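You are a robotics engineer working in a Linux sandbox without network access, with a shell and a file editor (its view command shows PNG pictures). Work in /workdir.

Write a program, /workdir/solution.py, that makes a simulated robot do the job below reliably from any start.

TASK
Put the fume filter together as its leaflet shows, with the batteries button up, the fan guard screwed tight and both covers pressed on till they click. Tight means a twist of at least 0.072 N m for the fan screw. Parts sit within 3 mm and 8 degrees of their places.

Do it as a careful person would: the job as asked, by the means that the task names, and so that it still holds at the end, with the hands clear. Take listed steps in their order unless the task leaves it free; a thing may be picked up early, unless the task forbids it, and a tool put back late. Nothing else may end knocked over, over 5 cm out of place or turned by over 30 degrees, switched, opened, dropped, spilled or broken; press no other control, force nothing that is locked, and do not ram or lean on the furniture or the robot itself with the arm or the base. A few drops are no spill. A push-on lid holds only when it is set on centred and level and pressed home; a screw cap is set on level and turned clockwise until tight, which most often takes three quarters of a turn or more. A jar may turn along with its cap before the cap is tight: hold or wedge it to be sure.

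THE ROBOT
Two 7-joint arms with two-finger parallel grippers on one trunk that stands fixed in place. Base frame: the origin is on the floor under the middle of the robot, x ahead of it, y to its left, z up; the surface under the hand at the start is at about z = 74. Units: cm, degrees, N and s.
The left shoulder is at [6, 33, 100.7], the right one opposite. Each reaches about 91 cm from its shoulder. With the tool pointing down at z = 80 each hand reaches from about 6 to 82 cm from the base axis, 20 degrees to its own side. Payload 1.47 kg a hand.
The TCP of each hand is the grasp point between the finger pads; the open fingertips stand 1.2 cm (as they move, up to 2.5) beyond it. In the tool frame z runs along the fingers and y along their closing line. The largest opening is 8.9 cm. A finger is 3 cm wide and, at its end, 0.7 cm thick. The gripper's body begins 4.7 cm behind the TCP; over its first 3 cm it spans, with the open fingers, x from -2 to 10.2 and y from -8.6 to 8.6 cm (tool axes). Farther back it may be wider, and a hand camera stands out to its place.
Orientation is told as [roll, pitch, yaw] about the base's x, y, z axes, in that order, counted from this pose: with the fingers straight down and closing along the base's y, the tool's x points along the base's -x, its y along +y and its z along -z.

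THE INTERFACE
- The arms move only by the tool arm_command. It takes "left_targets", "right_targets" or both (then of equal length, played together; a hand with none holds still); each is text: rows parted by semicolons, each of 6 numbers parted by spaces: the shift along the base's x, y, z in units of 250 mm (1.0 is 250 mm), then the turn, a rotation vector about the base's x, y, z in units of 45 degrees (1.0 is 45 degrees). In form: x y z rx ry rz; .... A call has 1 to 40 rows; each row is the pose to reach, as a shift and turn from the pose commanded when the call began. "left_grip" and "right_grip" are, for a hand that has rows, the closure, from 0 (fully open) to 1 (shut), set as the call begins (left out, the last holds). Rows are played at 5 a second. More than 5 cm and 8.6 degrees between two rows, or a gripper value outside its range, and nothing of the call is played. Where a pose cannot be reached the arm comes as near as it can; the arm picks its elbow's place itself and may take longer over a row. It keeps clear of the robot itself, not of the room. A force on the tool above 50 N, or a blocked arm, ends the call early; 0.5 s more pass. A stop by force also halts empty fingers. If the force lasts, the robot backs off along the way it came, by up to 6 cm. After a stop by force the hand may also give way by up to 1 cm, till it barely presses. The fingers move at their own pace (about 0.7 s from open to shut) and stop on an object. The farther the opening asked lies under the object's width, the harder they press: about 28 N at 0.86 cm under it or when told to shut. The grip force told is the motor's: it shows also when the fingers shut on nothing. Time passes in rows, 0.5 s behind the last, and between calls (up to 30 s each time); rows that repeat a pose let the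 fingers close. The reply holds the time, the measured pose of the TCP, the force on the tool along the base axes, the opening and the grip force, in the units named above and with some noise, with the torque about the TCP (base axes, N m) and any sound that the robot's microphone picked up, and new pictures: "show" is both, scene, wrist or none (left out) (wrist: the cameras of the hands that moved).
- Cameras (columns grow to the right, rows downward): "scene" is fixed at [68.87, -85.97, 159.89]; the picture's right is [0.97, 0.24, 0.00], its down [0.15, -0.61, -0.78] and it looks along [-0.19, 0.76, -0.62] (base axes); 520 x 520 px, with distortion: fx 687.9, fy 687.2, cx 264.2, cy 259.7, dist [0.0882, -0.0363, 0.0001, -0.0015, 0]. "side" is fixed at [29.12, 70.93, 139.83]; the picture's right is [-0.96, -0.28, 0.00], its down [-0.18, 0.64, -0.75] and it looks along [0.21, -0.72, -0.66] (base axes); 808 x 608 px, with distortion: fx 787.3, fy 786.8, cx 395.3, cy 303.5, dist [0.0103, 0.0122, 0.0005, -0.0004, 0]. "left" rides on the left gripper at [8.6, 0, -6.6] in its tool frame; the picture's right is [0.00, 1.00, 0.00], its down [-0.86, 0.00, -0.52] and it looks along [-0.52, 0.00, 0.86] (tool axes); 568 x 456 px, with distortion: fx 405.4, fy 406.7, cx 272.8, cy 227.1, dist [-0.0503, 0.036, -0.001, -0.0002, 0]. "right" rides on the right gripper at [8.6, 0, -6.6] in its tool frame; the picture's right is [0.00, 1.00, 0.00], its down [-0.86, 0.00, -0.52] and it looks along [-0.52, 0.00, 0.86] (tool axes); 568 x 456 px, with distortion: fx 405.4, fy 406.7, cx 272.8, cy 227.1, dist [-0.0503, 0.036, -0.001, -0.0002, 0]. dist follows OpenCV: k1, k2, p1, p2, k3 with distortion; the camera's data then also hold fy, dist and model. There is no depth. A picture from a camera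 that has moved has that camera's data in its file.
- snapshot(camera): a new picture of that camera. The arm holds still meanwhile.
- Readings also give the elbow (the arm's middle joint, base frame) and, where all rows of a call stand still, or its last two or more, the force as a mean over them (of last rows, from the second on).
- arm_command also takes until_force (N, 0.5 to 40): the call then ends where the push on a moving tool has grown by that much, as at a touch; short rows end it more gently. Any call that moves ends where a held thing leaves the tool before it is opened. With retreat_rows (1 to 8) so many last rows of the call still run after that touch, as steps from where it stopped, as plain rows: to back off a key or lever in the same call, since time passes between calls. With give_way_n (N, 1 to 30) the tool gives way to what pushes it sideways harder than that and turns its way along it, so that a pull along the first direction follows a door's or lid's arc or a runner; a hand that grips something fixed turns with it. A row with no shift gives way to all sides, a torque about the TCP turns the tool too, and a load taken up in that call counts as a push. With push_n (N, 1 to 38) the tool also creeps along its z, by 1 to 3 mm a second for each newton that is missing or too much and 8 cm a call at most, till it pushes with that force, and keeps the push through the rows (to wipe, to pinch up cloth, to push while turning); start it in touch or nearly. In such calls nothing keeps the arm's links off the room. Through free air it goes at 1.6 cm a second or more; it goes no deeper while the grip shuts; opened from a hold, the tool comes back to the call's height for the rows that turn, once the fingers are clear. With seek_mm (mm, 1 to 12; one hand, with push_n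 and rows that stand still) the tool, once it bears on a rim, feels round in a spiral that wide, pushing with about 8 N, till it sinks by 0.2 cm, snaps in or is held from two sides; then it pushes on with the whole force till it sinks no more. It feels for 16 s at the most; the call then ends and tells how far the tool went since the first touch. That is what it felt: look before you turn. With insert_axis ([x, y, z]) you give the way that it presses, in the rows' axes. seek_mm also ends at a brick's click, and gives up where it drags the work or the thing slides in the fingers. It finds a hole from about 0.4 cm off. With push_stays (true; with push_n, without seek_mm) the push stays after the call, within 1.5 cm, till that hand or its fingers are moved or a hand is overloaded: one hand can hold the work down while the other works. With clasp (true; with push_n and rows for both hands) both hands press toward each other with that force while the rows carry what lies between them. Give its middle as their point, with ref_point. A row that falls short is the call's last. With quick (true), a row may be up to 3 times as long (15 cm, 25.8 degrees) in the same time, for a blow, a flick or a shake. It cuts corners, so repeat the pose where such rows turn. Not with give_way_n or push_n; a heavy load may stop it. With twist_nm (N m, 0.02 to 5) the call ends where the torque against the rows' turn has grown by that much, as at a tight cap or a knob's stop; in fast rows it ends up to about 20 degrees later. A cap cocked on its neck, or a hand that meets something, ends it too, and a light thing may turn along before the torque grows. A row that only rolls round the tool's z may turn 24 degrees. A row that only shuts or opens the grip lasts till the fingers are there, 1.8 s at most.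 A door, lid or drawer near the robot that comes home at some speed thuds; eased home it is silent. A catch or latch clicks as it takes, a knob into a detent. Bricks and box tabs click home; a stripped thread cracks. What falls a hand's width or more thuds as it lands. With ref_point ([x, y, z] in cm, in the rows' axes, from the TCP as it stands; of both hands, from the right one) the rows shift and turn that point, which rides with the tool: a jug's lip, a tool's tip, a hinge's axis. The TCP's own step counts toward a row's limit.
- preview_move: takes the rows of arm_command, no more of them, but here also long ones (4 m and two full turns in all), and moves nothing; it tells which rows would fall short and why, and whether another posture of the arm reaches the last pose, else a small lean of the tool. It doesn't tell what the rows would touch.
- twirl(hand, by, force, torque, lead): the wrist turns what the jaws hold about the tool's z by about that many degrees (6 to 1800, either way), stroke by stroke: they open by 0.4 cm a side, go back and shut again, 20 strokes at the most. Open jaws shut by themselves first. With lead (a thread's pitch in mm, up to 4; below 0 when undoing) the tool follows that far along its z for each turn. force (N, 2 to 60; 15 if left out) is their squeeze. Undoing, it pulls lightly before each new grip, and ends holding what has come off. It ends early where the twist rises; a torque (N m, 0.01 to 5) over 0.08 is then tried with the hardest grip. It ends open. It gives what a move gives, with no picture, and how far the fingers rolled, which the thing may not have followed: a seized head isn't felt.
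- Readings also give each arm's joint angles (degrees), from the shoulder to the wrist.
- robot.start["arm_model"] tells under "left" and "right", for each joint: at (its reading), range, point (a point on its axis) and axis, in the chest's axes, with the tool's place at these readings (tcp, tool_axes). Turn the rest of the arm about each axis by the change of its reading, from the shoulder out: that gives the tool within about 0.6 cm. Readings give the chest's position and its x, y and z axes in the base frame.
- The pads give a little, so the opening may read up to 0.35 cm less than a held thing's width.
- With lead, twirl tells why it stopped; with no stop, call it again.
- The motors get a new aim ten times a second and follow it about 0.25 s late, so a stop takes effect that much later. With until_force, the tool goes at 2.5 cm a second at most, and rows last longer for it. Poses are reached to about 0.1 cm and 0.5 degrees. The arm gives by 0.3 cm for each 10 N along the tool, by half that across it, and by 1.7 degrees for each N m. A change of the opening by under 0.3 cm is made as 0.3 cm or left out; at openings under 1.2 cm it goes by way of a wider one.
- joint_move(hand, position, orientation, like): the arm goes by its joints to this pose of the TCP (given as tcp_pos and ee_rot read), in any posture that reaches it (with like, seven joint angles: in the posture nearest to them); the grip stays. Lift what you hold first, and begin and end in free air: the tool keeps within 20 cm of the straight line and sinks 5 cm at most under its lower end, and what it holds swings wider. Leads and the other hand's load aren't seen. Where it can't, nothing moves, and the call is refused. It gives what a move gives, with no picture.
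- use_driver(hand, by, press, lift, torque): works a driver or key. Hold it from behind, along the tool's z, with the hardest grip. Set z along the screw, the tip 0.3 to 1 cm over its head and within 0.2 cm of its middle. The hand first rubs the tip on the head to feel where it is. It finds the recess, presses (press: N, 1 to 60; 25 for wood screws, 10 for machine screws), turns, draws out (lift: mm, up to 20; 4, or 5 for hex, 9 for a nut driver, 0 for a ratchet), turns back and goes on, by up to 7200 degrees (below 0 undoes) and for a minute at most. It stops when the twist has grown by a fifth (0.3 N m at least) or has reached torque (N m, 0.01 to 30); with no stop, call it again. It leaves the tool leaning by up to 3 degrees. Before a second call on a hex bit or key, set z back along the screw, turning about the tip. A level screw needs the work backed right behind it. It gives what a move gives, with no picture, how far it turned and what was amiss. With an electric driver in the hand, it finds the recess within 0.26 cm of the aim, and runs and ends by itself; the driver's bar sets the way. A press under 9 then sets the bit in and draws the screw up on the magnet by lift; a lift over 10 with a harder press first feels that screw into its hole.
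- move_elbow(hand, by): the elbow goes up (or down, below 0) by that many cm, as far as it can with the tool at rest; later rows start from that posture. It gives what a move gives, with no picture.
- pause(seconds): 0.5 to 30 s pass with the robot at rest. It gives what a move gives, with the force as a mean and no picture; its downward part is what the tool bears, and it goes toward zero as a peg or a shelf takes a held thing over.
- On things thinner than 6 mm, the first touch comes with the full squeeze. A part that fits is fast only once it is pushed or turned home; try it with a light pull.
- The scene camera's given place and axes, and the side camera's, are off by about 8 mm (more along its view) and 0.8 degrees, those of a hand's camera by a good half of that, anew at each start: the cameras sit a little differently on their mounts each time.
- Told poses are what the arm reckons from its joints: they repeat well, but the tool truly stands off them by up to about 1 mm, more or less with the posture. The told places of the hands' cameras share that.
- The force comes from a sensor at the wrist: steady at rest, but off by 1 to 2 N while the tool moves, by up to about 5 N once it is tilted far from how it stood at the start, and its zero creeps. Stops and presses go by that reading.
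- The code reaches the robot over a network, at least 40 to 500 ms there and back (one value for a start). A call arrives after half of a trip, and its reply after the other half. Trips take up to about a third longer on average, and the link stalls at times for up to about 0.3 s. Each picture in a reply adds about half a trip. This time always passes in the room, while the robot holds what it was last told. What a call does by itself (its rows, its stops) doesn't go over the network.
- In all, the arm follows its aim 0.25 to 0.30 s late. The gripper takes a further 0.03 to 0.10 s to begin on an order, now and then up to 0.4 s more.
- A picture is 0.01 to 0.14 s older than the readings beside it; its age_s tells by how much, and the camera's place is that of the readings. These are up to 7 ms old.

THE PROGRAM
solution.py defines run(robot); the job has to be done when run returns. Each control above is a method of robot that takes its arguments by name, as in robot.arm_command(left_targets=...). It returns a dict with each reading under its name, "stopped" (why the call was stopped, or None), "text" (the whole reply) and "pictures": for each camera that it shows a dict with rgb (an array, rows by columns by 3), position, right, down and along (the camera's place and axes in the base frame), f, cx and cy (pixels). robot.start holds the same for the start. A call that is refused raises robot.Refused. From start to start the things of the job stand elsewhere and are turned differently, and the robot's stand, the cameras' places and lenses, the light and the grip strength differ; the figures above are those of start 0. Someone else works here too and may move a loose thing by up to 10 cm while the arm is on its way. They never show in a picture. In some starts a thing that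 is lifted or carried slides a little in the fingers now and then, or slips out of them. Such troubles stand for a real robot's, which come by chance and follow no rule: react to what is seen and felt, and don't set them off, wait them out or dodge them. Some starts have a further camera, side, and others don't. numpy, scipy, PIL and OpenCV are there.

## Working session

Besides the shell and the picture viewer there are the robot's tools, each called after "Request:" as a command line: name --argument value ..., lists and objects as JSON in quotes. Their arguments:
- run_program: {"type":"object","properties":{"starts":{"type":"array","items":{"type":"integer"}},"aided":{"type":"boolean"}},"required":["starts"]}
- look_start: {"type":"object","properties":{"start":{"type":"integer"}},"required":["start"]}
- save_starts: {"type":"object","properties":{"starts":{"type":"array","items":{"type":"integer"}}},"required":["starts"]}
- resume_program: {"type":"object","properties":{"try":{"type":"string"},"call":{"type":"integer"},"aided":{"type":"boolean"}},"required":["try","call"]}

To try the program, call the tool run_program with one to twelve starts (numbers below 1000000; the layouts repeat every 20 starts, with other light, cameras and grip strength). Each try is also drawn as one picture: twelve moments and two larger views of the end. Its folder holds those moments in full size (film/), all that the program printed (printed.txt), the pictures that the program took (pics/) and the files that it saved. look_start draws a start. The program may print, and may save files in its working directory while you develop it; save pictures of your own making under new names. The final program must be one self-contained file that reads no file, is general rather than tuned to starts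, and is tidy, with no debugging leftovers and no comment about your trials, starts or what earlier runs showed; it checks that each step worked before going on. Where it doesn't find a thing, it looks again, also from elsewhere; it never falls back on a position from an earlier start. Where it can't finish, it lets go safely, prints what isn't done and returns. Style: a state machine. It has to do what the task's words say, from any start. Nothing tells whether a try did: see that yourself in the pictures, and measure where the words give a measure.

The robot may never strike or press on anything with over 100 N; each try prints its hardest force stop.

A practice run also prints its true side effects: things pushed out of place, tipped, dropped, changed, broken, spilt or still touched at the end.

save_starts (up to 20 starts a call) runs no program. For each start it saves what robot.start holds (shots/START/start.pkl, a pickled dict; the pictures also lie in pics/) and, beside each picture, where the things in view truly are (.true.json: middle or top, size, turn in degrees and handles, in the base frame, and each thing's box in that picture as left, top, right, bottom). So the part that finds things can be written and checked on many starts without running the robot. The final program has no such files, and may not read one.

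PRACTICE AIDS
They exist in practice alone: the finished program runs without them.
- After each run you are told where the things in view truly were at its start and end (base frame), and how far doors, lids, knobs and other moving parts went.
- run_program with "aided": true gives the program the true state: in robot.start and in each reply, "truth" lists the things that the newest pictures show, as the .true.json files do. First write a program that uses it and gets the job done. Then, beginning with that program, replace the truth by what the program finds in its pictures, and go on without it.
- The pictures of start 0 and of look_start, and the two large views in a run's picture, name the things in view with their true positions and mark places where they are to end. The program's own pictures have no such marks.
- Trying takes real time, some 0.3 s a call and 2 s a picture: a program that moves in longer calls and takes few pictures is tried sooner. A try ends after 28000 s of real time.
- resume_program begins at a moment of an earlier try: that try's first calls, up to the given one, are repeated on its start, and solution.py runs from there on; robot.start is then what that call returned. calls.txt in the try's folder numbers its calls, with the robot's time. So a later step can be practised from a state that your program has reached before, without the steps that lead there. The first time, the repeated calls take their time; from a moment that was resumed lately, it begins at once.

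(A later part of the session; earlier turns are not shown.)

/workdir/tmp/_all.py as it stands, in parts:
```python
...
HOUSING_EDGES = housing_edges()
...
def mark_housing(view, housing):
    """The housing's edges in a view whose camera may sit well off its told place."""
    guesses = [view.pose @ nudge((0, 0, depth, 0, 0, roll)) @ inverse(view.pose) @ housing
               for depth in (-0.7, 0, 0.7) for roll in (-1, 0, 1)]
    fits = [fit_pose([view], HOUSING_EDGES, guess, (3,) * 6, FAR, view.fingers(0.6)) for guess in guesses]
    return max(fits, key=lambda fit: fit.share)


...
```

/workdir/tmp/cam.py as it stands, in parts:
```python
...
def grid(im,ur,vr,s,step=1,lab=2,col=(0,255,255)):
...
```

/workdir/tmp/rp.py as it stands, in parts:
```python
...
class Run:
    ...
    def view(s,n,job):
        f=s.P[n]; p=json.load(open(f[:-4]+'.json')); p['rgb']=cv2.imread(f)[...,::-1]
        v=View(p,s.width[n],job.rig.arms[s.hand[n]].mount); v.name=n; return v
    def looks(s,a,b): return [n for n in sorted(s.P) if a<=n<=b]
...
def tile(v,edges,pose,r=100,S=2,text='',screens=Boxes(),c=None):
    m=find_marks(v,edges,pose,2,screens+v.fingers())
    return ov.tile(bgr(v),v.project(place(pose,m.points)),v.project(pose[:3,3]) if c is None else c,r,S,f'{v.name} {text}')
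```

```bash
cd /workdir; cat src/d_things.py; cat tmp/lg; ls runs | tail -15
```

```text
# --------------------------------------------------------------------------- the things
# The housing's frame lies in the middle of its deck, with x toward the fan.

DECK = 78.5  # the height at which the search for the housing begins
BOARD_TOP, TABLE_TOP, COLLAR, GUARD_TOP = -3.6, -4.5, 0.4, 1.73
FAN_X, SCREW_Y, WELL_X, WELL_Y = 5.5, 2.7, -7.4, 1.2
SLOTS = ((-4.4, 1.08), (-2.5, 1.68), (-0.3, 1.68))
SLOT_LENGTH = 4.68


def housing_edges():
    edges = Edges.rectangle(np.zeros(3), 18.4, 8.0) + Edges.ring(FAN_X * X, 1.99, 1)
    for side in (-1, 1):
        edges += Edges.ring(np.array([FAN_X, side * SCREW_Y, 0]), 0.245, 1)
        edges += Edges.ring(np.array([WELL_X, side * WELL_Y, COLLAR]), 0.935, 1)
    for x, width in SLOTS:
        edges += Edges.rectangle(np.array([x, 0, COLLAR]), width, SLOT_LENGTH, 1)
    return edges


HOUSING_EDGES = housing_edges()
HOUSING_BOXES = Boxes.spanning((-9.2, 9.2, -4, 4, BOARD_TOP, 0), (-5.2, 1.0, -2.6, 2.6, 0, COLLAR),
                               (-8.7, -6.1, -2.45, 2.45, 0, COLLAR),
                               (2.65, 8.35, -2, 2, 0, COLLAR), (4, 7, -3.75, 3.75, 0, COLLAR))
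BOARD = (-33, 33, -22, 11)
BOARD_BOXES = Boxes.spanning((*BOARD, TABLE_TOP, BOARD_TOP))
BENCH_BOXES = BOARD_BOXES + Boxes.spanning((-80, 80, -60, 60, -12, TABLE_TOP))
UNSEEN_BOXES = Boxes.spanning(  # whatever else may lie beyond the board's ends
    (-80, BOARD[0] - 4, -30, 20, TABLE_TOP, -0.3), (BOARD[1] + 4, 80, -30, 20, TABLE_TOP, -0.3))
BLOCK_BOXES = Boxes.spanning(  # the wooden blocks that are fixed to the board
    (-10.05, 10.05, -3.5, -1.5, BOARD_TOP, -2.9), (-10.05, 10.05, 1.5, 3.5, BOARD_TOP, -2.9),
    (-8.7, -6.7, -4.85, 4.85, BOARD_TOP, -2.9), (6.7, 8.7, -4.85, 4.85, BOARD_TOP, -2.9),
    (13.6, 19.4, -9.7, -7.3, BOARD_TOP, -2.3), (25.3, 27.7, -10.7, -8.3, BOARD_TOP, -0.6),
    (-27.7, -27.05, -7.2, -4.8, BOARD_TOP, -2.5), (-25.95, -25.3, -7.2, -4.8, BOARD_TOP, -2.5))
RACK = shift(16.5, -8.5, -2.3)  # the top of the block in whose holes a screw stands upright
RACK_HOLES = np.array([(-1.7, 0, 0), (1.7, 0, 0)])
RACK_EDGES = sum((Edges.ring(hole, 0.295, 1) for hole in RACK_HOLES), Edges.rectangle(0 * Z, 5.8, 2.4)).at(RACK)
STAND_EDGES = (Edges.ring(0 * Z, 0.33, 1) + Edges.rectangle(0 * Z, 2.4, 2.4)).at(shift(26.5, -9.5, -0.6))
LEAFLET_WIDTH, LEAFLET_LENGTH, LEAFLET_SLOPE = 42.0, 30.0, 62.0
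LEAFLET_BOXES = Boxes.spanning((-LEAFLET_WIDTH / 2, LEAFLET_WIDTH / 2, 0, LEAFLET_LENGTH, -1.5, 0))


@dataclass(eq=False)
class Grip:
    """A way to hold a part: the tool's pose in its frame, with the fingertips level with the
    point that is gripped; they go from least to most deeper."""
    pose: np.ndarray
    width: float
    least: float
    most: float
    cost: float
    fits: bool = False  # good for fitting the part into its seat

    @property
    def tilt(self):
        return angle_between(self.pose[:3, 2], -Z)

    def tool(self, depth):
        return self.pose @ shift(z=depth - fingertip(self.width))


def approach(across, tilt, offset=0.0, height=0.0, skew=0.0, lean=0.0):
    """The tool on an upright part: closing along one of its axes, tilted about that axis, turned by
    skew and tilted again by lean. It passes the point at a height on the part's axis by offset."""
    return frame(-Z, across, height * Z) @ turn(Y, -tilt) @ turn(Z, skew) @ turn(Y, -lean) @ shift(-offset)


@dataclass(eq=False)
class Kind:
    name: str
    count: int
    size: tuple
    colours: tuple  # names of Shades, the most telling first
    edges: Edges
    skin: np.ndarray
    boxes: Boxes
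    turns: list  # the rotations that leave it the same
    rests: list  # the rotations in which it stays on a level surface, the handiest first
    grips: list
    tell: Edges = Edges()  # the edges that tell its top from its foot
    trust: float = 0.15    # how much its colours count against its edges
    bulk: Boxes = None     # of a hollow part, what nothing can reach into

    @property
    def is_round(self):
        return self.turns is ROUND

    def hull(self):
        """The points on which it may rest."""
        return self.edges.points[::1 + len(self.edges.points) // 250]

    def resting(self, rest):
        """Its pose over a level surface on which it rests in this rotation."""
        return raised(rest, -place(rest, self.edges.points)[:, 2].min())


UPRIGHT, FLAT, ON_EDGE, UPSIDE_DOWN = np.eye(4), turn(Y, 90), turn(X, 90), turn(X, 180)
ROUND = [turn(Z, yaw) for yaw in range(0, 360, 15)]
HALF_TURN = [UPRIGHT, turn(Z, 180)]
ANY_END = HALF_TURN + [UPSIDE_DOWN, turn(Y, 180)]
HEAD, SCREW_TIP = 1.05, -1.3  # the middle of a screw's head and its tip, along the screw


def block_grips(size, bite, fitting, axes=(0, 1)):
    """Grips of a block, at least bite deep; fitting gives the cost of each axis that may fit it."""
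    least, most = bite - size[2] / 2, min(size[2] / 2, 2.4 - size[2] / 2)
    grips = [Grip(approach((X, Y)[axis], 0, offset), size[axis], least, most,
                  fitting.get(axis, 0.5) + abs(offset), axis in fitting)
             for axis in axes for offset in (0, 0.4, -0.4)]
    poses = [(approach((X, Y)[axis], side * tilt, offset), 1 + tilt / 30 + abs(offset))
             for axis in axes for side in (1, -1) for offset in (0, 0.6, -0.6)
             for tilt in (20, 35, 45, 60, 90, 120, 135, 180)]
    poses += [(approach((X, Y)[axis], 90, skew=skew, lean=lean), 5 + abs(lean) / 30)
              for axis in axes for skew in (90, -90) for lean in (0, 20, -20)]
    for pose, cost in poses:
        _, width, length = np.abs(pose[:3, :3].T) @ size
        grips.append(Grip(pose, width, bite - length / 2, min(0.6, 3.4 - length / 2), cost))
    return grips


def screw_grips():
    """With its head in the pads' corner, a screw goes in one move from lying to upright in the rack;
    from there it is fitted by its head from above. The other grips only move it."""
    grips = [Grip(approach(Y, tilt, -1.17, HEAD), 0.9, 0.15, 0.3, abs(tilt - 30) / 20, True)
             for tilt in (24, 28, 33, 38)]
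    grips += [Grip(approach(Y, 0, 0, HEAD), 0.9, 0.2, 0.27, 0, True)]
    slants = [(0, offset) for offset in (0, 0.8, -0.8, 1.25, -1.25)] + [
        (side * lean, side * 1.15) for lean in (12, 24, 40, 56) for side in (1, -1)]
    for (lean, offset), side in itertools.product(slants, (1, -1)):
        cost = 1 + abs(lean) / 20 + abs(offset) / 4
        grips += [Grip(approach(Y, side * 84, offset, HEAD, skew, lean), 0.9, 0.1, 0.47, cost + abs(skew) / 15)
                  for skew in (0, 20, -20, 40, -40)]
        grips += [Grip(approach(Y, 84, offset, 0, side * 90, lean), 2.6, 0.1, 0.47, cost + 4)]
    return grips


def block(name, count, size, colours, turns, bite, fitting, marks=Edges(), rounding=0.02):
    rests = [UPRIGHT, FLAT, ON_EDGE] + [UPSIDE_DOWN] * (turns is HALF_TURN)
    return Kind(name, count, size, colours, Edges.box(np.subtract(size, rounding)) + marks, box_skin(size),
                Boxes(np.zeros(3), np.eye(3), np.array(size) / 2), turns, rests, block_grips(size, bite, fitting))


def cap(name, size, colours, bite, fitting, marks=Edges()):
    hollow = Edges.rectangle(-size[2] / 2 * Z, size[0] - 0.45, size[1] - 0.45, 1, -Z)
    top = Boxes((size[2] / 2 - 0.22) * Z, np.eye(3), (size[0] / 2, size[1] / 2, 0.22))
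    solid = block(name, 1, size, colours, HALF_TURN, bite, fitting, marks, (0.04, 0.04, 0.07))
    return replace(solid, tell=hollow, bulk=top)


def opening_edges(top, *rings):
    """The openings in the top of the fan or its guard."""
    edges = Edges.ring(top * Z, 2.1, 1)
    for radius, dark in rings:
        edges += Edges.ring(top * Z, radius, dark)
    for side in (-1, 1):
        edges += Edges.ring(np.array([0, side * SCREW_Y, top]), 0.305, 1)
    return edges


BATTERY = Kind("battery", 2, (1.8, 1.8, 5.2), ("green",),
               Edges.cylinder(0.88, -2.55, 2.39) + Edges.ring(2.45 * Z, 0.69),
               round_skin(0.9, -2.6, 2.45, ends=False),
               Boxes.rod(0.88, -2.6, 2.42) + Boxes.spanning((-0.28, 0.28, -0.28, 0.28, 2.3, 2.6)), ROUND,
               [UPRIGHT, FLAT, UPSIDE_DOWN], block_grips((1.8, 1.8, 5.2), 1.0, {1: 0}, (1,)),
               tell=Edges.ring(2.6 * Z, 0.28, rim=True) + Edges.wall(0.28, 2.45, 2.6))
FILTER = block("yellow filter", 1, (1.0, 4.6, 5.2), ("yellow",), ANY_END, 1.0, {0: 0, 1: 0.6})
FILTER.skin = FILTER.skin[(np.abs(FILTER.skin[:, 0, 1:]) > (1.9, 2.2)).any(1)]  # its frame alone is yellow
CARTRIDGE = block("carbon cartridge", 2, (1.6, 4.6, 5.2), ("dark",), ANY_END, 1.0, {1: 0})
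FAN = block("fan", 1, (5.0, 6.8, 1.4), ("orange", "dark"), HALF_TURN, 0.6, {0: 0, 1: 0.2}, opening_edges(0.7))
GUARD = cap("fan guard", (5.6, 7.4, 0.9), ("grille",), 0.45, {0: 0, 1: 0.2},
            opening_edges(0.45, (1.73, -1), (1.5, 1), (1.17, -1), (0.95, 1)))
GUARD.skin = round_skin(2.0, -0.45, 0.45)[-12:]  # the grille alone tells it from the table
BLUE_COVER = cap("blue cover", (6.7, 5.7, 2.4), ("blue",), 1.0, {1: 0})
GREEN_COVER = cap("green cover", (3.1, 5.4, 2.4), ("green",), 1.0, {1: 0})
HEAD_EDGES = Edges.cylinder(0.45, 0.82, 1.28, 0.1)
SHANK_EDGES = (Edges.wall(0.24, -1.2, 0.8, spacing=0.12) + Edges.ring(SCREW_TIP * Z, 0.16, normal=-Z, rim=True)
               + Edges(core=Boxes.rod(0.39, 0.84, 1.26)))
SCREW = Kind("screw", 2, (0.9, 0.9, 2.6), ("shiny",), HEAD_EDGES + SHANK_EDGES,
             np.r_[round_skin(0.45, 0.8, 1.3, 0.2), round_skin(0.24, SCREW_TIP, 0.8, 0.2, False)],
             Boxes.rod(0.45, 0.8, 1.3) + Boxes.rod(0.24, SCREW_TIP, 0.8), ROUND,
             [turn(Y, 84), UPSIDE_DOWN], screw_grips(), trust=0.3)


def driver_edges():
    """The handle is square with round corners, black between a yellow collar and cap; the bit is dark."""
    def body(heights, radii, outs, borders):
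        return Edges.skin(np.multiply.outer(radii, outs) + np.multiply.outer(heights, Z)[:, None], borders)

    outs = compass(36)
    square = outs / (np.abs(outs) ** 2.8).sum(1, keepdims=True) ** (1 / 2.8) * (0.96, 1.02, 1)
    handle = body([-0.25, 0.05, 0.3, 0.77, 1.0, 1.25, 1.5, 1.8, 2.1, 2.4, 2.7, 3.0, 3.3, 3.6,
                   3.95, 4.25, 4.45, 4.6, 4.69, 4.74],
                  [1.24, 1.34, 1.31, 1.25, 1.32, 1.41, 1.47, 1.54, 1.57, 1.59, 1.59, 1.59, 1.59, 1.6,
                   1.61, 1.53, 1.34, 1.07, 0.58, 0.02], square, {3: 1, 14: -1})
    shaft = body(np.r_[-4.6, np.arange(-4.35, -0.3, 0.27)], [0.1] + [0.28] * 5 + [0.26] * 10, outs, {5: -1})
    return (handle + shaft + Edges.ring(-0.25 * Z, 1.3, normal=-Z, rim=True)
            + Edges(core=Boxes.rod(1.05, -0.2, 4.4) + Boxes.rod(1.33, 1.9, 4.1)))


DRIVER_TIP = -4.75
DRIVER = Kind("screwdriver", 1, (3.1, 3.3, 9.5), ("yellow", "dark"), driver_edges(),
              np.r_[round_skin(1.6, 1.3, 4.6, 0.6), round_skin(1.3, -0.25, 1.3, 0.6, False)],
              Boxes.rod(1.7, 1.4, 4.75) + Boxes.rod(1.35, -0.3, 1.4) + Boxes.rod(0.3, DRIVER_TIP, -0.3),
              [UPRIGHT], [turn(axis, 88) for axis in (Y, X, -Y, -X)],
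              [Grip(approach(across, tilt, 0, 2.9), 3.3, 1.0 - abs(tilt) / 60,
                    2.2 - abs(tilt) / 40, abs(tilt) / 20, abs(tilt) < 90)
               for across in (X, Y, -X, -Y) for tilt in (0, 30, -30, 45, -45, 60, -60, 90, -90)])
KINDS = (DRIVER, FAN, BLUE_COVER, GREEN_COVER, GUARD, BATTERY, CARTRIDGE, FILTER, SCREW)  # as searched for
STAND = shift(26.5, -9.5, BOARD_TOP - DRIVER_TIP)


@dataclass(eq=False)
class Part:
    kind: Kind
    pose: np.ndarray
    fitted: bool = False

    @property
    def boxes(self):
        return self.kind.boxes.at(self.pose)


@dataclass(eq=False)
class Step:
    """A part goes into its seat, which is given in the housing's frame."""
    kind: Kind
    seat: np.ndarray
    entry: float                  # how far over its seat the part meets the rim
    slack: float                  # how far over the place of letting go it counts as inside
    fall: float = 0.0             # how far over its seat it is let go
    floor: float = COLLAR + 0.05  # the height that the fingers stay over
    holder: Edges = None          # the block that has the seat, unless the housing has it
    part: Part = None             # the part, once it is in the seat
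    tight: bool = False           # of a screw
    presses: int = 0              # how often the part was pressed on from above


def leaflet_steps():
    blocks = [(BATTERY, WELL_X, side * WELL_Y) for side in (1, -1)]
    blocks += [(kind, x, 0) for kind, (x, _) in zip((FILTER, CARTRIDGE, CARTRIDGE), SLOTS)]
    return ([Step(kind, shift(x, y, -0.6), 3.6, 2.8) for kind, x, y in blocks]
            + [Step(FAN, shift(FAN_X, 0, 0.7), 0.4, 0.17), Step(GUARD, shift(FAN_X, 0, 1.28), 0.57, 0.17)]
            + [Step(SCREW, shift(FAN_X, side * SCREW_Y, 1.2), GUARD_TOP + 0.1, 0.3) for side in (1, -1)]
            + [Step(DRIVER, STAND, 3.0, 1.0, holder=STAND_EDGES),
               Step(BLUE_COVER, shift(-2.1, 0, 1.2), 2.0, 0.22), Step(GREEN_COVER, shift(WELL_X, 0, 1.2), 1.85, 0.22)])


RACK_STEPS = [Step(SCREW, RACK @ shift(*hole), 1.3, 0.3, 0.55, BOARD_TOP, RACK_EDGES) for hole in RACK_HOLES]


#!/usr/bin/env python3
"""lg RUN a b [j] : compact calls and notes between calls a and b"""
import sys,re
run,a,b=sys.argv[1],int(sys.argv[2]),int(sys.argv[3]); n=0
for l in open(f'/workdir/runs/{run}/log.txt'):
    m=re.match(r'  #(\d+)',l)
    if m: n=int(m.group(1))
    if not a<=n<=b: continue
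    if m and 'n' in sys.argv[4:]: continue
    l=re.sub(r"\{'stops so far[^}]*\}",'',l.rstrip())
    if 'j' not in sys.argv[4:]: l=re.sub(r' j=\[[^]]*\]','',l)
    for x,y in (('the force on the tool changed by as much as was asked','TOUCH'),('arm_comma ',''),("'until_force'",'uf'),(' (left hand)',''),(' (right hand)',''),(', ',' '),('np.float64',''),('array','')): l=l.replace(x,y)
    print(re.sub(r' t=\S+| \{\}','',re.sub(r' +',' ',l))[:190])
046_start58
047_start45
048_start45
049_start45
050_start60
050_start62
050_start64
050_start67
050_start68
050_start69
050_start70
050_start72
050_start75
050_start77
051_start75
```

```bash
cd /workdir; tmp/lg 050_start67 0 130 n | head -60; ls runs/050_start67 runs/050_start67/* | head -40; cat src/e_calibration.py
```

```text
== CALIBRATE @0 battery setbacks=0 cpu=0 wall=0
TROUBLE the housing is not seen clearly
== RECOVER @31 battery setbacks=1 cpu=6 wall=54
== CALIBRATE @31 battery setbacks=1 cpu=6 wall=54
TROUBLE the housing is not seen clearly
== RECOVER @62 battery setbacks=2 cpu=11 wall=114
== CALIBRATE @62 battery setbacks=2 cpu=11 wall=114
TROUBLE the housing is not seen clearly
== RECOVER @93 battery setbacks=3 cpu=17 wall=173
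== CALIBRATE @93 battery setbacks=3 cpu=17 wall=173
TROUBLE the housing is not seen clearly
== RECOVER @124 battery setbacks=4 cpu=22 wall=223
== CALIBRATE @124 battery setbacks=4 cpu=22 wall=223
runs/050_start67/calls.txt
runs/050_start67/film.png
runs/050_start67/log.txt
runs/050_start67/printed.txt
runs/050_start67/shown.pkl
runs/050_start67/solution.py
runs/050_start67/states.pkl

runs/050_start67:
calls.txt
film
film.png
log.txt
pics
printed.txt
shown.pkl
solution.py
states.pkl

runs/050_start67/film:
00_0s.png
01_43s.png
02_96s.png
03_147s.png
04_241s.png
05_341s.png
06_541s.png
07_750s.png
08_969s.png
09_1132s.png
10_1427s.png
11_1653s.png

runs/050_start67/pics:
000_left.json
000_left.png
000_right.json
000_right.png
000_scene.json
000_scene.png
# --------------------------------------------------------------------------- calibration

def finger_edges():
    """The outline of the open fingers as the hand's camera sees it, in the tool frame."""
    lines = (((-1.1, 0, -0.095), (1.1, 0, -0.095), -Z), ((-1.48, 0, -0.4), (-1.48, 0, -3.0), X),
             ((1.6, 0.675, -0.4), (1.6, 0.675, -1.7), -Y), ((1.45, 0.2, -0.082), (1.45, 0.7, -0.082), -Z))
    edges = Edges()
    for side in (-1, 1):
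        for start, end, dark in lines:
            start, end = (np.add(p, (0, OPEN / 2, fingertip(OPEN))) * (1, side, 1) for p in (start, end))
            edges += Edges.line(start, end, X, -Z, dark * (1, side, 1), 0.1)
    return edges


FINGER_EDGES = finger_edges()


def plan_view(view, pose, half_size, scale):
    """A view laid flat on the xy plane of a pose, and where that shows something."""
    xs, ys = (np.arange(-half, half + 1e-6, 1 / scale) for half in half_size)
    points = place(pose, np.stack([*np.meshgrid(xs, ys), np.zeros((len(ys), len(xs)))], -1))
    pixels = view.project(points)
    return view.sample(pixels, view.soft), view.inside(pixels) & (view.sample(pixels, view.free) > 0)


def spot_housing(view):
    """The housing's rough pose in a view and how well it matches, from 0 to 1."""
    scale, half = 5, 34
    middle = view.on_level(view.centre, DECK)[0]
    picture, shown = plan_view(view, shift(*middle), (half, half), scale)
    shade = np.log(picture[..., 2] + 10)
    shade = np.where(shown, shade, np.median(shade[shown])).astype(np.float32)
    x, y = np.meshgrid(np.arange(-50, 51) / scale, np.arange(-24, 25) / scale)
    pattern = np.where((np.abs(x) < 9.2) & (np.abs(y) < 4), 1.0, 0.5)
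    pattern[(np.hypot(x - FAN_X, y) < 2) | (np.hypot(x - WELL_X, np.abs(y) - WELL_Y) < 0.94)] = 0.2
    for slot_x, width in SLOTS:
        pattern[(np.abs(x - slot_x) < width / 2) & (np.abs(y) < SLOT_LENGTH / 2)] = 0.0
    pattern = cv2.GaussianBlur(pattern.astype(np.float32), (0, 0), 0.8)
    grain = np.random.default_rng(0).normal(0, 0.03, shade.shape).astype(np.float32)
    best = (None, 0.0)
    for yaw in range(0, 360, 5):
        spin = cv2.getRotationMatrix2D((half * scale, half * scale), yaw, 1)
        turned = cv2.warpAffine(shade, spin, shade.shape, borderMode=cv2.BORDER_REPLICATE) + grain
        _, match, _, (column, row) = cv2.minMaxLoc(
            cv2.matchTemplate(turned, pattern, cv2.TM_CCOEFF_NORMED))
        if match > best[1]:
            offset = shift((column + 50) / scale - half, (row + 24) / scale - half)
            best = (shift(*middle) @ turn(Z, yaw) @ offset, match)
    return best


def mark_housing(view, housing):
    """The housing's edges in a view whose camera may sit well off its told place."""
    guesses = [view.pose @ nudge((0, 0, depth, 0, 0, roll)) @ inverse(view.pose) @ housing
               for depth in (-0.7, 0, 0.7) for roll in (-1, 0, 1)]
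    fits = [fit_pose([view], HOUSING_EDGES, guess, (3,) * 6, FAR, view.fingers(0.6)) for guess in guesses]
    return max(fits, key=lambda fit: fit.share)


def calibrate(views, housing):
    """Sets one hand's mount from its views of the housing and of its own open fingers.
    Returns the housing's pose, or None where too few views show it."""
    mount = views[0].mount
    fits = [mark_housing(view, housing) for view in views]
    seen = [fit.marks[0] for fit in fits if fit.share > 0.75 and fit.count > 200]
    if len(seen) < 4:
        return None

    spreads = np.ravel([(0.6,) * 6, (0.1, 0.1, 0.04, 0.03, 0.03, 0.1), (2, 2, 1, 0.1, 0.1, 3)]
                       + [(0.04,) * 3 + (0.08,) * 3] * len(seen))

    def errors(values, fingers):
        camera, tool, pose, *wobbles = (nudge(step) for step in values.reshape(-1, 6))
        return np.concatenate(
            [marks.errors(housing @ pose, marks.view.told @ camera @ wobble)
             for marks, wobble in zip(seen, wobbles)]
            + [marks.errors(inverse(LENS) @ tool, camera) for marks in fingers])

    def improved(values, scale, fingers):
        weights = np.concatenate([marks.weights for marks in seen + fingers])
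        values = values + robust_solve(lambda more: errors(values + more, fingers),
                                       weights, spreads, scale, values)
        mount.camera, mount.tool = nudge(values[:6]), nudge(values[6:12])
        return values

    values = np.zeros(len(spreads))
    for scale in (100, 20, 3, 1):
        values = improved(values, scale, [])
    for reach, slide in ((8, 16), (8, 0), (5, 0), (3, 0), (2, 0)):
        fingers = [find_marks(view, FINGER_EDGES, view.tool, reach, Boxes(), slide) for view in views]
        values = improved(values, 0.7 * reach, fingers)
    deck = place(housing, [[(x, y, 0) for x in range(-8, 3) for y in (-3.3, 3.3)]])
    mount.white = np.median([marks.view.sample(marks.view.project(deck), marks.view.tint)[0]
                             for marks in seen], (0, 1))
    return housing @ nudge(values[12:18])


def spot_leaflet(views, housing):
    """The pose of the leaflet's foot: the first long edge behind the board. None if there is none."""
    scale, half, found = 10, (36, 3), []
    for yaw in np.arange(-4, 4.1, 0.5):
        strip = housing @ shift(0, 15, TABLE_TOP) @ turn(Z, yaw)
        steps = shown = 0
        for view in views:
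            picture, seen = plan_view(view, strip, half, scale)
            shade, seen = np.log(picture.mean(2) + 4), seen[3:] & seen[:-3]
            steps, shown = steps + seen * np.clip(shade[3:] - shade[:-3], -0.15, 0.15), shown + seen
        runs = ndimage.uniform_filter1d(steps / np.maximum(shown, 1), int(LEAFLET_WIDTH * scale), 1, mode="constant")
        runs *= np.linspace(1.25, 0.75, len(runs))[:, None]
        row, column = np.unravel_index(runs.argmax(), runs.shape)
        found.append((runs.max(), strip @ shift(column / scale - half[0], (row + 1.5) / scale - half[1])))
    strength, foot = max(found, key=lambda entry: entry[0])
    return foot @ turn(X, LEAFLET_SLOPE) if strength > 0.03 else None
```

```bash
cd /workdir; cat tmp/rp.py; cat tmp/ov.py; cat tmp/dev.py
```

```text
"""replay helpers: states and views of a run"""
import sys,re; sys.path.insert(0,'/workdir/tmp')
from lib import *
import _all, ov
class Run:
    def __init__(s,name):
        s.name=name; s.P=ov.pics(name); s.lines=open(f'/workdir/runs/{name}/log.txt').read().splitlines()
        s.width={}; w={'r':OPEN,'l':OPEN}; s.hand={}
        for l in s.lines:
            m=re.match(r'  #(\d+) t=\S+ (\w) .* w=([\d.]+)',l)
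            if m: w[m.group(2)]=float(m.group(3))
            m=re.match(r'  #(\d+) look (\w+)',l)
            if m: s.width[int(m.group(1))]=w[m.group(2)[0]]; s.hand[int(m.group(1))]=m.group(2)
        s.states=[]
        with open(f'/workdir/runs/{name}/states.pkl','rb') as f:
            while True:
                try: s.states.append(pickle.load(f))
                except EOFError: break
    def job(s,call,state=None):
        n,st,blob=[x for x in s.states if x[0]<=call and state in (None,x[1])][-1]
        return Loader(io.BytesIO(blob)).load()
    def view(s,n,job):
        f=s.P[n]; p=json.load(open(f[:-4]+'.json')); p['rgb']=cv2.imread(f)[...,::-1]
        v=View(p,s.width[n],job.rig.arms[s.hand[n]].mount); v.name=n; return v
    def looks(s,a,b): return [n for n in sorted(s.P) if a<=n<=b]
    def spans(s,state):
        return [(x[0],y[0]) for x,y in zip(s.states,s.states[1:]) if x[1]==state]
    def noted(s,prefix):
        out=[];n=0
        for l in s.lines:
            m=re.match(r'  #(\d+)',l)
            if m: n=int(m.group(1))
            if l.startswith(prefix): out.append((n,l))
        return out
def tile(v,edges,pose,r=100,S=2,text='',screens=Boxes(),c=None):
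    m=find_marks(v,edges,pose,2,screens+v.fingers())
    return ov.tile(bgr(v),v.project(place(pose,m.points)),v.project(pose[:3,3]) if c is None else c,r,S,f'{v.name} {text}')
"""ov.py run calls(a-b or a,b) [labels] [radius] [scale]: overlay crops"""
import sys,pickle,glob,cv2,numpy as np
def items(run):
    with open(f'/workdir/runs/{run}/shown.pkl','rb') as f:
        while True:
            try: yield pickle.load(f)
            except EOFError: return
def pics(run):
    import re,os
    looks=[int(m.group(1)) for l in open(f'/workdir/runs/{run}/log.txt') for m in [re.match(r'  #(\d+) look',l)] if m]
    files=sorted((f for f in glob.glob(f'/workdir/runs/{run}/pics/*.png') if not os.path.basename(f).startswith('000_')),key=lambda f:int(os.path.basename(f).split('_')[0]))
    return dict(zip(looks,files[-len(looks):]))
def tile(im,pts,c,r,S,text):
    c=np.round(c if c is not None else (284,260)).astype(int); c=np.clip(c,r,np.array(im.shape[1::-1])-r)
    a=cv2.resize(im[c[1]-r:c[1]+r,c[0]-r:c[0]+r],None,fx=S,fy=S,interpolation=cv2.INTER_CUBIC); a=(255*(a/255.)**.75).astype(np.uint8)
    for q in (pts-(c-r)+.5)*S-.5: cv2.circle(a,tuple((q*16).astype(int)),12,(0,0,255),-1,16,4)
    cv2.putText(a,text,(3,14),0,.45,(0,255,255),1,16); return a
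def grid(T,out='/workdir/tmp/m.png',W=1300):
    n=max(1,min(len(T),W//T[0].shape[1])); T=T+[np.zeros_like(T[0])]*(-len(T)%n)
    cv2.imwrite(out,np.vstack([np.hstack(T[i:i+n]) for i in range(0,len(T),n)]))
if __name__=='__main__':
    T=[]; r=int(sys.argv[1]); S=float(sys.argv[2])
    for spec in sys.argv[3:]:
        run,calls,*lab=spec.split(':'); P=pics(run)
        want=set()
        for c in calls.split(','): a,*b=map(int,c.split('-')); want|=set(range(a,(b or [a])[0]+1))
        seen=set()
        for n,label,pts,c,*_ in items(run):
            if n in want and (not lab or label in lab[0].split(',')): T.append(tile(cv2.imread(P[n]),pts,c,r,S,f'{run[9:]} {n} {label}')); seen.add(n)
        if not lab or 'raw' in lab[0]: T+=[tile(cv2.imread(P[n]),np.zeros((0,2)),None,r,S,f'{run[9:]} {n}') for n in sorted(want) if n in P and n not in seen]
    grid(T)


import pickle, os, time, io
np.set_printoptions(precision=2, suppress=True, linewidth=200)
LOG = None
T0 = time.time()
CALLS = [0]
def note(*words):
    global LOG
    if LOG is None: LOG = open('log.txt', 'a')
    print(*words, file=LOG, flush=True)
def six(pose):
    return np.r_[pose[:3, 3], rotation_vector(pose)].round(2)
class Spy:
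    def __init__(self, robot): self.robot, self.start, self.Refused = robot, robot.start, robot.Refused
    def __getattr__(self, control):
        def call(**arguments):
            try: r = getattr(self.robot, control)(**arguments)
            except self.Refused as e:
                CALLS[0] += 1; note(f'  #{CALLS[0]} REFUSED {control}', str(e)[:200]); raise
            CALLS[0] += 1
            if control == 'snapshot':
                if r.get('truth'):
                    with open('truth.pkl', 'ab') as f: pickle.dump((CALLS[0], r['truth']), f)
                note(f'  #{CALLS[0]} look {arguments["camera"]}'); return r
            hand = arguments.get('hand') or ('left' if 'left_targets' in arguments else 'right')
            opts = {k.replace(hand + '_', ''): (round(float(v), 3) if isinstance(v, float) else v) for k, v in arguments.items() if not k.endswith('targets') and k not in ('position', 'orientation', 'like', 'hand')}
            rows = arguments.get(hand + '_targets', '').count(';') + 1
            extra = {k: v for k, v in r.items() if not k.startswith(('left_', 'right_', 'chest', 'stopped', 'right ', 'left ')) and k not in ('time', 'text', 'pictures', 'truth') and v}
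            g = lambda n: r[hand + '_' + n]
            note(f"  #{CALLS[0]} t={r['time']:.1f} {hand[0]} {control[:9]} n={rows} {opts} p={g('tcp_pos')} r={g('ee_rot')} f={g('force')} w={g('grip_width')} j={np.round(g('joint angles')).astype(int).tolist()}", (r['stopped'] or '').split(';')[0][10:], extra or '')
            return r
        return call
_look = Arm.look
def look(self):
    view = _look(self); view.name = CALLS[0]; return view
Arm.look = look
SHOWN = []
def show(view, edges, pose, label):
    m = find_marks(view, edges, pose, 2, view.fingers())
    with open('shown.pkl', 'ab') as f:
        pickle.dump((view.name, label, view.project(place(pose, m.points)).astype(np.float32), view.project(pose[:3, 3]), view.width, pose), f)
class Saver(pickle.Pickler):
    def persistent_id(self, o):
        if isinstance(o, Spy): return 'robot'
        if isinstance(o, Kind): return 'K' + o.name
        if any(o is r for r in RACK_STEPS): return 'R%d' % RACK_STEPS.index(o)
        if isinstance(o, State): return 'S' + o.name
        if isinstance(o, type) and o.__name__ in globals() and o.__module__ == Job.__module__: return 'C' + o.__name__
class Loader(pickle.Unpickler):
    robot = None
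    def persistent_load(self, p):
        if p == 'robot': return self.robot
        return {'R': lambda n: RACK_STEPS[int(n)], 'K': lambda n: [k for k in KINDS if k.name == n][0], 'S': lambda n: State[n], 'C': lambda n: globals()[n]}[p[0]](p[1:])
def checkpoint(job):
    note(f'== {job.state.name} @{CALLS[0]} {job.step.kind.name if job.step else ""} setbacks={job.setbacks} cpu={time.process_time():.0f} wall={time.time()-T0:.0f}')
    for arm in job.rig.arms.values(): arm.reading = {k: v for k, v in arm.reading.items() if k not in ('pictures', 'truth')}
    with open('states.pkl', 'ab') as f:
        b = io.BytesIO(); Saver(b).dump(job); pickle.dump((CALLS[0], job.state.name, b.getvalue()), f)
def load_job(folder, call, robot=None, name=None):
    with open(f'/workdir/runs/{folder}/states.pkl', 'rb') as f:
        while True:
            n, state, blob = pickle.load(f)
            if n == call and name in (None, state): break
    loader = Loader(io.BytesIO(blob)); loader.robot = robot
    return loader.load()
RESUME = None
def run(robot):
    robot = Spy(robot)
    if RESUME:
        job = load_job(*RESUME[:2], robot); CALLS[0] = RESUME[1]
        job.rig.arm.reading = robot.start
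    else:
        job = Job(robot)
    try: job.run()
    except Exception:
        import traceback; note(traceback.format_exc()); raise
    note('END', f'cpu={time.process_time():.0f}')
MOST_SETBACKS = 5
Job.redone, Job.survey_due, World.obstacles, World.in_doubt, Step.presses = 0, 3, Boxes(), False, 0
Job.detour = None
def tell(robot, arm, label):
    text = arm.reading['text'].split('chest axes')[1][60:]
    r = robot.snapshot(camera=arm.hand)
    out = [f"{t['name'][-5:]} {t['centre']} y{t['yaw']:.0f} t{t.get('tilt')}" for t in r.get('truth') or () if any(k in t['name'] for k in ('screw', 'housing')) and 'driver' not in t['name']]
    note(label, repr(text[:300]), '|', '; '.join(out))
def upgrade(job):
    for old, new in zip(job.steps, leaflet_steps()): old.slack, old.entry, old.seat, old.fall, old.holder = new.slack, new.entry, new.seat, new.fall, new.holder
    return job
_load_job = load_job
def load_job(*a, **k): return upgrade(_load_job(*a, **k))
```

```bash
cd /workdir; tmp/lg 050_start67 0 31 | cut -c1-130; cat > tmp/c1.py <<'E'
from rp import *
R=Run('050_start67')
job=R.job(31)
print(R.looks(0,31))
T=[]
for a,b in ((0,31),(124,156)):
  job=R.job(b)
  for n in R.looks(a,b)[1:]:
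    j=R.job(0); v=R.view(n,j)
    fit=mark_housing(v,job.world.housing)
    print(n,R.hand[n],round(fit.share,2),fit.count)
    if a==0: T.append(tile(v,HOUSING_EDGES,fit.pose,200,0.8,f'{fit.share:.2f}'))
ov.grid(T)
E
cd tmp; OMP_NUM_THREADS=1 timeout 300 python3 c1.py
```

```text
== CALIBRATE @0 battery setbacks=0 cpu=0 wall=0
 #1 l n=1 {'grip': 0.0} p=[42.04 19.33 101.78] r=[0.0 0.0 0.0] f=[0.0 -0.1 0.1] w=8.87
 #2 l joint_mov n=1 p=[28.01 49.99 105.03] r=[0.2 -0.1 60.1] f=[0.2 0.3 0.0] w=8.87
 #3 r n=1 {'grip': 0.0} p=[36.26 -14.74 110.55] r=[0.1 0.0 -0.1] f=[0.1 0.1 0.0] w=8.87
 #4 r joint_mov n=1 p=[27.97 -49.95 104.98] r=[0.1 0.0 -60.1] f=[0.1 0.0 0.0] w=8.87
 #5 r joint_mov n=1 p=[55.03 -10.06 100.42] r=[0.1 30.9 -89.9] f=[0.4 -0.3 -0.3] w=8.87
 #6 look right
 #7 r joint_mov n=1 p=[56.59 -11.14 96.46] r=[0.1 30.9 -89.8] f=[0.4 -0.4 -0.4] w=8.87
 #8 look right
 #9 r joint_mov n=1 p=[54.92 -7.16 89.08] r=[-0.2 0.0 0.0] f=[0.1 0.2 -0.1] w=8.87
 #10 look right
 #11 r joint_mov n=1 p=[56.65 -6.51 87.36] r=[-0.2 0.1 -90.0] f=[0.1 0.2 0.3] w=8.87
 #12 look right
 #13 r joint_mov n=1 p=[56.63 -11.16 87.43] r=[0.0 31.1 -89.8] f=[0.5 -0.4 -0.3] w=8.87
 #14 look right
 #15 r joint_mov n=1 p=[55.6 -7.16 89.18] r=[0.1 14.7 -179.9] f=[0.1 0.6 0.4] w=8.87
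 #16 look right
 #17 r joint_mov n=1 p=[56.67 -7.9 87.37] r=[0.2 0.0 90.0] f=[0.0 0.2 0.0] w=8.87
 #18 look right
 #19 r joint_mov n=1 p=[28.01 -50.01 105.05] r=[0.1 0.0 -59.8] f=[0.2 0.2 0.2] w=8.87
 #20 l joint_mov n=1 p=[56.55 -3.58 96.36] r=[0.1 31.0 90.0] f=[1.0 1.3 0.4] w=8.87
 #21 look left
 #22 l joint_mov n=1 p=[54.79 -7.53 89.04] r=[0.1 -0.3 0.1] f=[0.3 -0.1 -0.2] w=8.87
 #23 look left
 #24 l joint_mov n=1 p=[56.52 -8.28 87.34] r=[0.1 -0.3 90.1] f=[0.2 0.1 -0.1] w=8.87
 #25 look left
 #26 l joint_mov n=1 p=[56.52 -3.58 87.47] r=[-0.1 31.1 90.1] f=[0.5 1.3 0.0] w=8.87
 #27 look left
 #28 l joint_mov n=1 p=[55.42 -7.56 89.09] r=[-0.3 14.9 179.7] f=[-0.2 0.4 0.2] w=8.87
 #29 look left
 #30 l joint_mov n=1 p=[56.51 -6.88 87.36] r=[0.2 0.2 -90.0] f=[0.0 0.1 0.0] w=8.87
 #31 look left
TROUBLE the housing is not seen clearly
== RECOVER @31 battery setbacks=1 cpu=6 wall=54
== CALIBRATE @31 battery setbacks=1 cpu=6 wall=54
[6, 8, 10, 12, 14, 16, 18, 21, 23, 25, 27, 29, 31]
8 right 0.94 486
10 right 0.99 479
12 right 1.0 454
14 right 0.98 486
16 right 0.96 468
18 right 1.0 448
21 left 0.96 486
23 left 0.51 476
25 left 0.64 452
27 left 0.41 486
29 left 0.51 468
31 left 0.41 449
130 right 0.96 339
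132 right 0.96 486
134 right 1.0 486
136 right 1.0 486
138 right 1.0 486
140 right 0.98 486
142 right 1.0 486
145 left 1.0 486
147 left 0.98 486
149 left 0.65 486
151 left 0.55 486
153 left 0.98 486
155 left 0.88 486
```

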